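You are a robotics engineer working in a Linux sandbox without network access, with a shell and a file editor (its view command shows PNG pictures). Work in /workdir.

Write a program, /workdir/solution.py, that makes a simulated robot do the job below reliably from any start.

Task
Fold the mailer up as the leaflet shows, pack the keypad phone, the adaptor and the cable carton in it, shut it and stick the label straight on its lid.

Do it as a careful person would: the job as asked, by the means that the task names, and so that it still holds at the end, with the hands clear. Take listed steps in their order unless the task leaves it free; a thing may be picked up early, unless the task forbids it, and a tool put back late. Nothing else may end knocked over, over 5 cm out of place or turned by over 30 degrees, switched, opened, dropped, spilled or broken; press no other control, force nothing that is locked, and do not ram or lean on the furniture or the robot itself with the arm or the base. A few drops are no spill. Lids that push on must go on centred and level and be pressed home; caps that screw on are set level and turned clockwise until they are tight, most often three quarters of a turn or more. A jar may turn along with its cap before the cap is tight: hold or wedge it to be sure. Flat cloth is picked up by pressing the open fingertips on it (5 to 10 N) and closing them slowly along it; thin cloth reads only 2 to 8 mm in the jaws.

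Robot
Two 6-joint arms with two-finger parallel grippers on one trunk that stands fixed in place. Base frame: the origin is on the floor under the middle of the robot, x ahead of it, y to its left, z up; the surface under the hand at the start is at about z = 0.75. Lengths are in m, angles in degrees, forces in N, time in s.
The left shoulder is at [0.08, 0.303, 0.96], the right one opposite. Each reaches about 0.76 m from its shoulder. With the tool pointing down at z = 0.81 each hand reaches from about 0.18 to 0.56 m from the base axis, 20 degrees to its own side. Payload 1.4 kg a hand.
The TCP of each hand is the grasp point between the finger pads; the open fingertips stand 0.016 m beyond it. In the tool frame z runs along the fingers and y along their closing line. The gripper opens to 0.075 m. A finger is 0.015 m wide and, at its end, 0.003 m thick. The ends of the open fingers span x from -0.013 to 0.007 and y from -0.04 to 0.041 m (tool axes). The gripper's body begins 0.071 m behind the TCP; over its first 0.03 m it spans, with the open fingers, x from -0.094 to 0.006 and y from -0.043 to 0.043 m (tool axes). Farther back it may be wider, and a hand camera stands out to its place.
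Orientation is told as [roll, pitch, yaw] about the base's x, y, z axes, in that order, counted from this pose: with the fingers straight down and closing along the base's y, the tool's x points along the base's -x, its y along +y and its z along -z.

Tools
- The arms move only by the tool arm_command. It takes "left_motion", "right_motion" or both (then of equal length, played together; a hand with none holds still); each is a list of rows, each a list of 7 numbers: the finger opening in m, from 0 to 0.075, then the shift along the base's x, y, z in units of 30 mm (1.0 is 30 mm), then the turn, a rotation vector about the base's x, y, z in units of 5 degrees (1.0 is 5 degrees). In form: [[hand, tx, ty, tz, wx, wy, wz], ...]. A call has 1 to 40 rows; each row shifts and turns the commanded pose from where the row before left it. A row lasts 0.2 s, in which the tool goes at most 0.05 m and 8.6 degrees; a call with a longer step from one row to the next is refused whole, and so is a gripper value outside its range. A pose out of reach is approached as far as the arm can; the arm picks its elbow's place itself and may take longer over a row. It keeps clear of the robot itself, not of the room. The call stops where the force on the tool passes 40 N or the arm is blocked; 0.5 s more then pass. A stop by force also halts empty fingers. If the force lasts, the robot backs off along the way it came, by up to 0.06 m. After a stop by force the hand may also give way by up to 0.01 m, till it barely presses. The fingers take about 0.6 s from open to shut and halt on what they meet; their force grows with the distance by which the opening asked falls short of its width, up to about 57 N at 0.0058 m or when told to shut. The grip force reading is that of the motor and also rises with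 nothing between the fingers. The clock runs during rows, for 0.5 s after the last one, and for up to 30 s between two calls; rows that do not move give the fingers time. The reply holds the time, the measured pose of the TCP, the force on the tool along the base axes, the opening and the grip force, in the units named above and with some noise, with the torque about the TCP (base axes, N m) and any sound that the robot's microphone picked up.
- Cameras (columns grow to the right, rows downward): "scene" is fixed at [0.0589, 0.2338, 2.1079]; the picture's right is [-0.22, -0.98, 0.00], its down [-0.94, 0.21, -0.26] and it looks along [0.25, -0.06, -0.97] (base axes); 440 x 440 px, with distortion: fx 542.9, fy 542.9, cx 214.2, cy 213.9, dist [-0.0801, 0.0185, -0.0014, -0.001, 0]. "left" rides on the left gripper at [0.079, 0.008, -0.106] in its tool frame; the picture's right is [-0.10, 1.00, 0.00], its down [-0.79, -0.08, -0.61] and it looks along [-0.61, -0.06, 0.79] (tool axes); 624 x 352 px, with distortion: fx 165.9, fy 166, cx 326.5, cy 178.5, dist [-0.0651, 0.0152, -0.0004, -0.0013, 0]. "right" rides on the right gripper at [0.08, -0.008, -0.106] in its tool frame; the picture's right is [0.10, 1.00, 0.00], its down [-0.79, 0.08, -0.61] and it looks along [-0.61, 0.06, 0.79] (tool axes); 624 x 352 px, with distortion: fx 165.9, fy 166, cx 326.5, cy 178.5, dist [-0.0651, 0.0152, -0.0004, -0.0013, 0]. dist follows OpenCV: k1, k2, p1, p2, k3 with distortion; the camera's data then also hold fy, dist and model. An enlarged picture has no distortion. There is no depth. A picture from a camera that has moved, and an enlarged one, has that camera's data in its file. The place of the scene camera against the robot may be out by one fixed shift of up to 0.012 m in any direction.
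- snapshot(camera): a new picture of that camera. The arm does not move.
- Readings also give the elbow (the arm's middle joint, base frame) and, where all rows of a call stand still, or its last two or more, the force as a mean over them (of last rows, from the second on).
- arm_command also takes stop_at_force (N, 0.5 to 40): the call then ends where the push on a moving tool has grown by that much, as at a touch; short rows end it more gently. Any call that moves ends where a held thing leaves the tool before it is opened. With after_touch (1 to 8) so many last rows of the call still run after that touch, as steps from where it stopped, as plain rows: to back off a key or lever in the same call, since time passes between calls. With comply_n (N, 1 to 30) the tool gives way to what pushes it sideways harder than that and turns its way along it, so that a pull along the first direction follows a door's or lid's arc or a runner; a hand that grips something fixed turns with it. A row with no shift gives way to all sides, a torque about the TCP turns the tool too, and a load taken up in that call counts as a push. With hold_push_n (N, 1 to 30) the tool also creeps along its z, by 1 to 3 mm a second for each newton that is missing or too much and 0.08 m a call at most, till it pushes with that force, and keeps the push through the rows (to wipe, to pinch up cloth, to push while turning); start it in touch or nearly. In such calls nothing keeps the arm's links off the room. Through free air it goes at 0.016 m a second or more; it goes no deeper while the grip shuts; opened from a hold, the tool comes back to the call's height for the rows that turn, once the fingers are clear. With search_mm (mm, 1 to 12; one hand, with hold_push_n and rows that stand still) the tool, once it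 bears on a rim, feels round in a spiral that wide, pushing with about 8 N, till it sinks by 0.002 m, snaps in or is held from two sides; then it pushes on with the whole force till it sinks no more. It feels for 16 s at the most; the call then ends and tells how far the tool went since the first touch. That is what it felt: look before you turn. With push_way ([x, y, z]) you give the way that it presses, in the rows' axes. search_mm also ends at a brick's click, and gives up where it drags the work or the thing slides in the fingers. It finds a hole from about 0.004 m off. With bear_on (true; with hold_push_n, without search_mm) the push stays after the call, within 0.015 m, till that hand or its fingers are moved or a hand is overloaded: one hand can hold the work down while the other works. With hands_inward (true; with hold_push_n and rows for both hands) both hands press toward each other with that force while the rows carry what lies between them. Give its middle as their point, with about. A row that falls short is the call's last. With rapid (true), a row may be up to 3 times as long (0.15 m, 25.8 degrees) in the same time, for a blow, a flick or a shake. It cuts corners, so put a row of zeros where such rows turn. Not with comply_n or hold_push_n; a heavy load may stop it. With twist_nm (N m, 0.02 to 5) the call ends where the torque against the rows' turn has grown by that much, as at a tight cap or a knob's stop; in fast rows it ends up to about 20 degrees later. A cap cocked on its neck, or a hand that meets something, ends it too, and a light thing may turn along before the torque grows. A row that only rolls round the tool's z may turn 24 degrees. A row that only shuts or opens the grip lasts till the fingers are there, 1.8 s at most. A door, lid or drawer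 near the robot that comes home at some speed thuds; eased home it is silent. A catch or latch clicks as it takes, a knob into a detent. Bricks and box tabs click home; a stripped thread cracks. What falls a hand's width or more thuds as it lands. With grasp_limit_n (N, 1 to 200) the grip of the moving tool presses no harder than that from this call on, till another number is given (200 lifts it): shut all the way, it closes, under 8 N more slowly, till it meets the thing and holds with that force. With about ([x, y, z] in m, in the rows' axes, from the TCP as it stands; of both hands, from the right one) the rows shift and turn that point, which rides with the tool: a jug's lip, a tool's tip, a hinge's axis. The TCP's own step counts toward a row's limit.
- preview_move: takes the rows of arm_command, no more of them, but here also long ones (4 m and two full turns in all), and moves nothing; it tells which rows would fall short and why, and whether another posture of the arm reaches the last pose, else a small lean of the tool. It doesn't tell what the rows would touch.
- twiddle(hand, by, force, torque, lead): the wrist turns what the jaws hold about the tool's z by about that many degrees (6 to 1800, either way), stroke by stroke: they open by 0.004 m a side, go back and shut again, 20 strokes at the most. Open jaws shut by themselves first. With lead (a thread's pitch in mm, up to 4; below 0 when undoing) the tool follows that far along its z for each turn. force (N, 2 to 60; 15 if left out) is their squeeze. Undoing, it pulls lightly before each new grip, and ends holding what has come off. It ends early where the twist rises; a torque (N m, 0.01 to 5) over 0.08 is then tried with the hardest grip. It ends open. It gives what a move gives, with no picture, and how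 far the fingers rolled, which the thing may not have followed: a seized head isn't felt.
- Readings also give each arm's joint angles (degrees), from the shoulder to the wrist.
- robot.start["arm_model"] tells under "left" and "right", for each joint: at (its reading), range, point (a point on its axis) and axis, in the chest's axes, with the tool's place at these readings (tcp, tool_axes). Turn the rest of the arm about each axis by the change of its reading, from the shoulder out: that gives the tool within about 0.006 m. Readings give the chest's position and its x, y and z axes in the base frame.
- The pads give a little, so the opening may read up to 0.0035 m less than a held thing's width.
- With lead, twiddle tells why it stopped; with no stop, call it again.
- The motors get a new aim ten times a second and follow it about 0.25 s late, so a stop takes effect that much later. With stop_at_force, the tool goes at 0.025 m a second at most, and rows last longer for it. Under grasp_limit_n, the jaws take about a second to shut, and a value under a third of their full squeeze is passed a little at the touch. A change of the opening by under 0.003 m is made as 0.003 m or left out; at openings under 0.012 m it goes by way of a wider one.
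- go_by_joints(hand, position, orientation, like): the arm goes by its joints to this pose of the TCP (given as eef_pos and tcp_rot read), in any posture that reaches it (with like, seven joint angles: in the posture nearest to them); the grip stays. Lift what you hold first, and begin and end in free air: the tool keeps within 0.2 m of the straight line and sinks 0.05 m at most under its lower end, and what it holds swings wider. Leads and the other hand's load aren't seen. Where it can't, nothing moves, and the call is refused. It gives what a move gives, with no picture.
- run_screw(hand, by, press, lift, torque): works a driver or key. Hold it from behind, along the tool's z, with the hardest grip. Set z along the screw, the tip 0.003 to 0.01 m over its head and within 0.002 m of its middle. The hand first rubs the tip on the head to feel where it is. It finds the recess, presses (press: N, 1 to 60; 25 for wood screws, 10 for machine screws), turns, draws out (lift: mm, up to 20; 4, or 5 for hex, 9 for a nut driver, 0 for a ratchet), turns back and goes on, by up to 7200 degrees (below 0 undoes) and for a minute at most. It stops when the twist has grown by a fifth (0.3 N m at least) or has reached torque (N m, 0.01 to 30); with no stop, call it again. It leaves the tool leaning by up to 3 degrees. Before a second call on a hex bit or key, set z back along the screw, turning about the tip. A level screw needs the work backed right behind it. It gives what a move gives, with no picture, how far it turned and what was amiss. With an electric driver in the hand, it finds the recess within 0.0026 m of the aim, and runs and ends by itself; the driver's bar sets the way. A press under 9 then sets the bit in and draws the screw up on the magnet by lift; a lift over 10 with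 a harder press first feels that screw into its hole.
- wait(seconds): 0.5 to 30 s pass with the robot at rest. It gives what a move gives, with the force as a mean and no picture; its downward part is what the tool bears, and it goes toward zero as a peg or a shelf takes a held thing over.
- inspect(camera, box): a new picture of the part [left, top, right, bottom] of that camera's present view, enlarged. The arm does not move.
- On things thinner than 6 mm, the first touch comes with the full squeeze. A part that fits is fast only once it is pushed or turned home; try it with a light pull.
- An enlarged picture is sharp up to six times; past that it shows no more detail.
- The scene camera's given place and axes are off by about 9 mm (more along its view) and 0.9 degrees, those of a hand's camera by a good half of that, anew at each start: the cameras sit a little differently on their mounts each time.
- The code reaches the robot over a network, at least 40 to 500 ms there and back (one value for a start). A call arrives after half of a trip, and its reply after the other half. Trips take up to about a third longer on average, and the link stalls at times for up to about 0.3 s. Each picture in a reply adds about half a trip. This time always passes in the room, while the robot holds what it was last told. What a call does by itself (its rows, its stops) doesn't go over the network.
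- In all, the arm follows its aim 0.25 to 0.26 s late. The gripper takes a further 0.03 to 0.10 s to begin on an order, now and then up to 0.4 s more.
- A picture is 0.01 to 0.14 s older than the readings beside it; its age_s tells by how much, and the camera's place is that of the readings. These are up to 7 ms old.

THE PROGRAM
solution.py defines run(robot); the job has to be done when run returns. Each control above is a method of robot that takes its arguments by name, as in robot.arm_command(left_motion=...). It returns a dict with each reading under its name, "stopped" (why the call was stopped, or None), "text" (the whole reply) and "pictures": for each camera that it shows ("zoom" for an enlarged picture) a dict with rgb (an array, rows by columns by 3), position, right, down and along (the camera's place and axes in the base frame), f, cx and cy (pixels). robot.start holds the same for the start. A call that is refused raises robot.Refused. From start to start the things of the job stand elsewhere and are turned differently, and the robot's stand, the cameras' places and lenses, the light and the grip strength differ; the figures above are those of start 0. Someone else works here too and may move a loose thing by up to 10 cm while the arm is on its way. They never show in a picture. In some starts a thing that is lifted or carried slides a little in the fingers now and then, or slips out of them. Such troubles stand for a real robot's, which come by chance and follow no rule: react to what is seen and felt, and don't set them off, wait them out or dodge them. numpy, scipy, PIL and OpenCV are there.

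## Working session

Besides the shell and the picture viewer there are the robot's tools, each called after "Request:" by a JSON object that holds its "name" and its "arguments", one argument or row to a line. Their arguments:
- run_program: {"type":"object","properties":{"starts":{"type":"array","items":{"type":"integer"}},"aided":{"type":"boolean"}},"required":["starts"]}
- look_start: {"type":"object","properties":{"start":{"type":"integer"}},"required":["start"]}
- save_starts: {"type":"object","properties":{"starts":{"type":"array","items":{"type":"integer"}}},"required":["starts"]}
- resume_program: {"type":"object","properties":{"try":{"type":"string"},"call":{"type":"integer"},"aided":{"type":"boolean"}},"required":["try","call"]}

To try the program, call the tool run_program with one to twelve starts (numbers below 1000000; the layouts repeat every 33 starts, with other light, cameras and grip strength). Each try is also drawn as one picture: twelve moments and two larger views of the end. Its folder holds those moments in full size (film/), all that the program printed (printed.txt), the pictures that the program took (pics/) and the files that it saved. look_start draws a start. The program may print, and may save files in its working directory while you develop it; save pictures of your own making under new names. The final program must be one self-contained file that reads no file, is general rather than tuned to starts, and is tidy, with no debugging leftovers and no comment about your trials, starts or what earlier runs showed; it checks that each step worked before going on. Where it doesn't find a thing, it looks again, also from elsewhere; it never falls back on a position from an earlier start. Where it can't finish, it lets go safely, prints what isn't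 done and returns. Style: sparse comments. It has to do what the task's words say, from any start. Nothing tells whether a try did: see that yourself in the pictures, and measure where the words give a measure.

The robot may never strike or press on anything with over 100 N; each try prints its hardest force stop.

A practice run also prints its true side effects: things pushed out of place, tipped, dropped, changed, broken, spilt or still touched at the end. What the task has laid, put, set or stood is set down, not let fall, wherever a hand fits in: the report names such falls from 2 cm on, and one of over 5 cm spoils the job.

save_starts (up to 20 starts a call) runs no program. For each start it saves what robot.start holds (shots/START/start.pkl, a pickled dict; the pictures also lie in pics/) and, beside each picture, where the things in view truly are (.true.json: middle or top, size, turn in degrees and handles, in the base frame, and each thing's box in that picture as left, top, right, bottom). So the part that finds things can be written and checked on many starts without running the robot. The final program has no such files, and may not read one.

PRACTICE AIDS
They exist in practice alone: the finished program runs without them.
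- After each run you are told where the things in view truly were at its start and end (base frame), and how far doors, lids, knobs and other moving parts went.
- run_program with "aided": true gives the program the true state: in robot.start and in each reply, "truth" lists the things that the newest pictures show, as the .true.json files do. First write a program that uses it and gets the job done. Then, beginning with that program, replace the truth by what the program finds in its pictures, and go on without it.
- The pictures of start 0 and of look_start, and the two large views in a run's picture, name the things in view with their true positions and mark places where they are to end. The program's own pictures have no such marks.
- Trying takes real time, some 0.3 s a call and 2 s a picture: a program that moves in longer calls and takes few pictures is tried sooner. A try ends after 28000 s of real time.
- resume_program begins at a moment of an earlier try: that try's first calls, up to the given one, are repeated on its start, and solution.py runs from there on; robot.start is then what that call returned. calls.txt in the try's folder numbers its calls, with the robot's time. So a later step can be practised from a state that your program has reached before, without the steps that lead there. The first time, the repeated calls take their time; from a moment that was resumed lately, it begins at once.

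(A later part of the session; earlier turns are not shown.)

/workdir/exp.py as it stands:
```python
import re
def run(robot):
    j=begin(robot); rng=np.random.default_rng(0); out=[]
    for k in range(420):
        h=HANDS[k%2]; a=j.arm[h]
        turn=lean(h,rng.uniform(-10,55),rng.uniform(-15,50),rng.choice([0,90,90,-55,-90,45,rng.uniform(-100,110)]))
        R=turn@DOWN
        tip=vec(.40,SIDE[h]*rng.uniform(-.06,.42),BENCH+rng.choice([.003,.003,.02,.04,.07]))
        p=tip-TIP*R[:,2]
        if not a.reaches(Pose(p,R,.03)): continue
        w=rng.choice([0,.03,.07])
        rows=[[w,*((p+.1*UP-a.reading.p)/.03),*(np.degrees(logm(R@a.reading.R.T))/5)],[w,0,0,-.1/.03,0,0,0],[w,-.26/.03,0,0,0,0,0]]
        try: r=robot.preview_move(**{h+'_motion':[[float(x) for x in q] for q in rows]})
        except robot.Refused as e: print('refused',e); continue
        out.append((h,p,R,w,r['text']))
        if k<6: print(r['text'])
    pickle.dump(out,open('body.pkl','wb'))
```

```bash
cd /workdir && wc -l src/*.py dev.py && cat build.sh && ls runs | tail -15
```

```text
   323 src/a_core.py
   234 src/b_see.py
   125 src/c_eyes.py
   143 src/c_map.py
   199 src/c_room.py
   124 src/d_job.py
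   249 src/e_fold.py
    76 src/f_shut.py
   182 src/g_pack.py
    77 src/h_label.py
   153 src/z_run.py
   195 dev.py
  2080 total
#!/bin/bash
# build.sh final | build.sh [run# ckptname]
cd /workdir
if [ "$1" = final ]; then cat src/*.py > solution.py; python3 -m py_compile solution.py; exit; fi
python3 - "$@" <<'P'
import sys,glob,base64,zlib,pickle
st=''
if len(sys.argv)>2:
    run=sorted(glob.glob("/workdir/runs/"+(sys.argv[1] if "_" in sys.argv[1] else "%03d_*"%int(sys.argv[1]))))[-1]
    raw=open(run+'/ck_%s.pkl'%sys.argv[2],'rb').read(); st=base64.b64encode(zlib.compress(raw)).decode()
    print('resume',run.split('/')[-1],'call',pickle.loads(raw)[0])
src=''.join(open(f).read() for f in sorted(glob.glob('/workdir/src/*.py')))
open('/workdir/solution.py','w').write(src+open('/workdir/dev.py').read()+'\nSTATE=%r\n'%st+open('/workdir/exp.py').read())
P
python3 -m py_compile solution.py
081_start22
082_start22
083_start22
084_start22
085_start0
085_start11
085_start119
085_start127
085_start131
085_start17
085_start2
085_start22
085_start4
085_start5
086_start22
```

```bash
cd /workdir && cat src/a_core.py
```

```text
"""Folds a roll-end mailer, packs three things in it, shuts it and labels it.

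Lengths are in metres and angles in degrees. The mailer's frame has its origin on the bench under
the middle of the floor panel, u towards the lid, v to the left and z up.
"""
import copy
import itertools

import cv2
import numpy as np
from scipy.ndimage import distance_transform_edt
from scipy.optimize import least_squares
from scipy.sparse import csr_matrix
from scipy.sparse.csgraph import dijkstra
from scipy.spatial import cKDTree
from scipy.spatial.transform import Rotation

BENCH = 0.75
HANDS = ("left", "right")
SIDE = {"left": 1, "right": -1}
OTHER = {"left": "right", "right": "left"}
DOWN = np.diag([-1.0, 1.0, -1.0])
OPEN = 0.075
TIP = 0.016


class Trouble(Exception):
    """A step could not be finished."""


def vec(*a):
    return np.array(a, float)


UP = vec(0, 0, 1)


def unit(a):
    return a / np.linalg.norm(a)


def cross(a, b):
    return vec(a[1] * b[2] - a[2] * b[1], a[2] * b[0] - a[0] * b[2], a[0] * b[1] - a[1] * b[0])


def expm(w):
    return cv2.Rodrigues(np.asarray(w, float))[0]


def logm(R):
    return Rotation.from_matrix(R).as_rotvec()


def rx(a):
    return expm((np.radians(a), 0, 0))


def ry(a):
    return expm((0, np.radians(a), 0))


def rz(a):
    return expm((0, 0, np.radians(a)))


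def sin(a):
    return np.sin(np.radians(a))


def cos(a):
    return np.cos(np.radians(a))


def wrap(a, period=360):
    return (a + period / 2) % period - period / 2


class Pose:
    """A place and orientation of the TCP, the finger opening, and the force and moment that the hand exerts."""

    def __init__(self, p, R, w, load=(0,) * 6):
        self.p, self.R, self.w, self.load = p, R, w, vec(*load)

    def point(self, x=0.0, y=0.0, z=TIP):
        return self.p + self.R @ vec(x, y, z)

    def shifted(self, d):
        return Pose(self.p + d, self.R, self.w, self.load)

    def opened(self, w):
        return Pose(self.p, self.R, w, self.load)

    def pushing(self, force, point=(0, 0, TIP)):
        return Pose(self.p, self.R, self.w, self.load + np.r_[force, cross(self.R @ vec(*point), force)])

    def towards(self, other, s):
        turn = expm(s * logm(other.R @ self.R.T))
        return Pose(self.p + s * (other.p - self.p), turn @ self.R, self.w + s * (other.w - self.w),
                    self.load + s * (other.load - self.load))


class Frame:
    """A place and heading on the bench."""

    def __init__(self, x, y, yaw):
        self.o, self.yaw, self.R = vec(x, y, BENCH), yaw, rz(yaw)

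    @property
    def place(self):
        return vec(*self.o[:2], self.yaw)

    def near(self, other, distance, turn):
        return np.linalg.norm(self.o - other.o) < distance and abs(wrap(self.yaw - other.yaw)) < turn

    def out(self, p):
        return np.asarray(p, float) @ self.R.T + self.o

    def into(self, p):
        return (np.asarray(p, float) - self.o) @ self.R

    def pose(self, p, turn, w, point=(0, 0, TIP), push=(0, 0, 0)):
        """The pose, turned so from pointing down, that puts this point of the tool at p."""
        R = self.R @ turn @ DOWN
        return Pose(self.out(p) - R @ vec(*point), R, w).pushing(self.R @ push, point)

    def swung(self, pose, pivot, turn):
        pivot, turn = self.out(pivot), self.R @ turn @ self.R.T
        return Pose(pivot + turn @ (pose.p - pivot), turn @ pose.R, pose.w, pose.load)


class Arm:
    """Kinematics of one arm, and a linear model of how far it truly lies from its readings."""

    JOINTS = [0, 1, 3, 4, 5, 6]
    # joint zeros, sag, shift and tilt of the mount, link lengths, then the camera's shift and turn
    MEAN = vec(*[0] * 6, 0.0005, 0.002, 0.007, 0.008, *[0] * 13)
    SPREAD = vec(*[0.012] * 3, *[0.04] * 3, 0.001, 0.002, 0.005, 0.01, *[0.004] * 3, 0.004, 0.004,
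                 0.002, 0.002, *[0.004] * 3, *[0.006] * 3)
    STIFFNESS = vec(68, 68, 68, 11, 11, 10)
    FRICTION = np.radians([0.17, 0.72, 0.52, 0.42, 0.33, 0.33])
    DROOP = np.radians([0, 0, -0.28, 0.12, 0, 0])
    REVERSAL = np.radians([0.1, 0.15, 0.15, 0.3, 0.3, 0.3])

    def __init__(self, name, start):
        model = start["arm_model"][name]
        chest = vec(*start["chest position"])
        self.name = name
        self.zero = np.radians(model["at"])[self.JOINTS]
        self.limits = np.radians(model["range"])[self.JOINTS] + (0.04, -0.04)
        self.limits[2, 0] = 0.6
        self.points = np.array(model["point"])[self.JOINTS] + chest
        self.axes = np.array([unit(vec(*model["axis"][j])) for j in self.JOINTS])
        self.tcp = vec(*model["tcp"]) + chest
        self.tool = Rotation.from_matrix(np.array(model["tool_axes"]).T).as_matrix()
        self.errors = self.MEAN.copy()
        self.read(start)
        self.restart(self.reading.w)

    def restart(self, w):
        """Takes the measured pose for the commanded one, as the robot does after a stop."""
        self.command, self.aim = self.reading.opened(w), self.actual.opened(w)
        self.wanted, self.heading, self.bias = self.q, np.zeros(6), np.zeros(3)

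    def read(self, reply):
        n = self.name
        R = Rotation.from_euler("xyz", reply[n + "_tcp_rot"], degrees=True).as_matrix() @ DOWN
        self.reading = Pose(vec(*reply[n + "_eef_pos"]), R, float(np.clip(reply[n + "_width"], 0, OPEN)))
        self.q = np.radians(reply[n + "_joint angles"])[self.JOINTS]
        self.force = vec(*reply[n + "_contact_force"])

    def forward(self, q):
        R, t, axes, points = np.eye(3), np.zeros(3), [], []
        for axis, point, angle in zip(self.axes, self.points, q - self.zero):
            axes.append(R @ axis)
            points.append(R @ point + t)
            turn = expm(axis * angle)
            t = t + R @ (point - turn @ point)
            R = R @ turn
        p, axes, points = R @ self.tcp + t, np.array(axes), np.array(points)
        return p, R @ self.tool, np.vstack([np.cross(axes, p - points).T, axes.T]), points

    def inverse(self, pose, q, weight=0.2):
        """Joint angles for a pose, and how far they miss it; out of reach, the place goes before the turn."""
        low, high = self.limits.T
        for _ in range(30):
            p, R, J, _ = self.forward(q)
            e = np.r_[pose.p - p, weight * logm(pose.R @ R.T)]
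            if np.linalg.norm(e) < 2e-4:
                break
            J[3:] *= weight
            for _ in range(2):
                step = J.T @ np.linalg.solve(J @ J.T + 1e-5 * np.eye(6), e)
                J[:, (q <= low) & (step < 0) | (q >= high) & (step > 0)] = 0
            q = np.clip(q + step / max(1.0, abs(step).max() / 0.4), low, high)
            if abs(step).max() < 1e-3:
                break
        miss = np.linalg.norm(e)
        return (self.inverse(pose, q, 0.03)[0] if miss > 0.002 and weight > 0.1 else q), miss

    def error_terms(self, q):
        """The TCP's shift and turn for one unit of each of the arm's own errors."""
        p, R, J, pts = self.forward(q)
        masses = [(pts[1:3].mean(0), 1.2, 1), (pts[2:4].mean(0), 1.0, 2), (pts[3], 0.8, 3),
                  (p + R @ vec(-0.04, 0, -0.1), 0.7, 5)]
        load = [sum(cross(c - pts[j], (0, 0, -9.8 * m)) @ J[3:, j] for c, m, last in masses if last >= j)
                for j in range(1, 5)]
        shifts = [np.r_[d, 0, 0, 0] for d in np.eye(3)]
        tilts = [np.r_[cross(a, p - pts[0]), a] for a in np.eye(3)[:2]]
        links = [np.r_[unit(pts[j + 1] - pts[j]), 0, 0, 0] for j in (1, 2)]
        return np.column_stack([J, J[:, 1:5] * load, *shifts, *tilts, *links])

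    def corrected(self, pose, q, sign=1):
        e = sign * self.error_terms(q) @ self.errors[:-6]
        return Pose(pose.p + e[:3], expm(e[3:]) @ pose.R, pose.w)

    @property
    def actual(self):
        return self.corrected(self.reading, self.q)

    def reaches(self, *poses):
        q = self.q
        for pose in poses:
            q, miss = self.inverse(pose, q)
            if miss > 0.002:
                return False
        return True

    @property
    def lag(self):
        return self.aim.point() - self.actual.point()

    def lean_in(self, most, axes=(1, 1, 1)):
        """Adds the push that makes up for the lag, up to so many newtons in the soft directions."""
        _, R, J, _ = self.forward(self.q)
        J = J[:3] + np.cross(J[3:].T, TIP * R[:, 2]).T
        give, ways = np.linalg.eigh(J / self.STIFFNESS @ J.T)
        most = np.maximum(most, 0.004 / give)
        self.bias = ways @ np.clip(self.bias @ ways + 0.75 * (self.lag * axes @ ways) / give, -most, most)

    def rows(self, way):
        """Command rows that lead the soft joints by their friction and by the push that is wanted."""
        q, rows = self.q, []
        for k, pose in enumerate(way):
            q, _ = self.inverse(pose, q)
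            q, _ = self.inverse(self.corrected(pose, q, -1), q)
            wanted = q + self.forward(q)[2].T @ pose.pushing(self.bias).load / self.STIFFNESS
            self.heading = np.clip(self.heading + (wanted - self.wanted) / self.REVERSAL, -1, 1)
            self.wanted = wanted
            p, R = self.forward(wanted + self.FRICTION * self.heading + self.DROOP)[:2]
            while True:
                shift, turn = p - self.command.p, logm(R @ self.command.R.T)
                s = 1 / max(1.0, np.linalg.norm(shift) / 0.049, np.linalg.norm(turn) / np.radians(8.5))
                w = float(np.clip(pose.w, 0, OPEN))
                rows.append([w, *(s * shift / 0.03).tolist(), *(s * np.degrees(turn) / 5).tolist()])
                self.command = Pose(self.command.p + s * shift, expm(s * turn) @ self.command.R, w)
                if s == 1 or k < len(way) - 1:
                    break
        self.aim = way[-1]
        return rows


class Rig:
    """Moves the two arms along paths that are given in true coordinates."""

    def __init__(self, robot):
        self.robot = robot
        self.arm = {h: Arm(h, robot.start) for h in HANDS}
        self.reply = robot.start

    def call(self, **arguments):
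        self.reply = self.robot.arm_command(**arguments)
        for arm in self.arm.values():
            arm.read(self.reply)
        return self.reply["stopped"]

    @property
    def slipped(self):
        return "left the tool" in (self.reply.get("stopped") or "")

    def move(self, step=0.02, turn=6.0, rest=0, options=None, **paths):
        """Goes through the poses given for each hand; says whether it got to the end."""
        paths = {h: list(p) if isinstance(p, (list, tuple)) else [p] for h, p in paths.items()}
        ways = {h: [self.arm[h].aim] for h in paths}
        for k in range(max(map(len, paths.values()))):
            legs = {h: (ways[h][-1], p[min(k, len(p) - 1)]) for h, p in paths.items()}
            n = int(np.ceil(max(max(np.linalg.norm(b.p - a.p) / step, abs(b.w - a.w) / max(step, 0.006),
                                    np.degrees(np.linalg.norm(logm(b.R @ a.R.T))) / turn,
                                    np.linalg.norm(b.load - a.load) / 6, 1)
                                for a, b in legs.values())))
            for h, (a, b) in legs.items():
                ways[h] += [a.towards(b, (i + 1) / n) for i in range(n)]
        rows = {h: self.arm[h].rows(way[1:] + way[-1:] * rest) for h, way in ways.items()}
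        length = max(map(len, rows.values()))
        rows = {h: r + [[r[-1][0], 0, 0, 0, 0, 0, 0]] * (length - len(r)) for h, r in rows.items()}
        for i in range(0, length, 40):
            stopped = self.call(**{h + "_motion": r[i:i + 40] for h, r in rows.items()}, **options or {})
            short = [h for h in paths if f"{h} hand out of reach" in self.reply["text"]]
            for h in HANDS if stopped else paths if short and i + 40 < length else short:
                self.arm[h].restart(rows[h][i:i + 40][-1][0] if h in rows else self.arm[h].aim.w)
            if stopped or short:
                return False
        return True

    def follow(self, hand, poses, step=0.01, most=4.0, within=0.002, gate=1.0):
        """Goes through the poses, making up for light loads as they show; says whether it got there."""
        arm = self.arm[hand]
        for pose in poses:
            for _ in range(4):
                if not self.move(step, **{hand: pose}) and not self.slipped:
                    return False
                lag = np.linalg.norm(arm.lag)
                if pose is poses[-1] and lag < within:
                    return True
                arm.lean_in(most)
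                if pose is not poses[-1] and lag < gate:
                    break
        return lag < 3 * within

    def relax(self, hand):
        self.arm[hand].bias = np.zeros(3)

    def nudge(self, hand, shift, step=0.01):
        return self.move(step, **{hand: self.arm[hand].aim.shifted(vec(*shift))})
```

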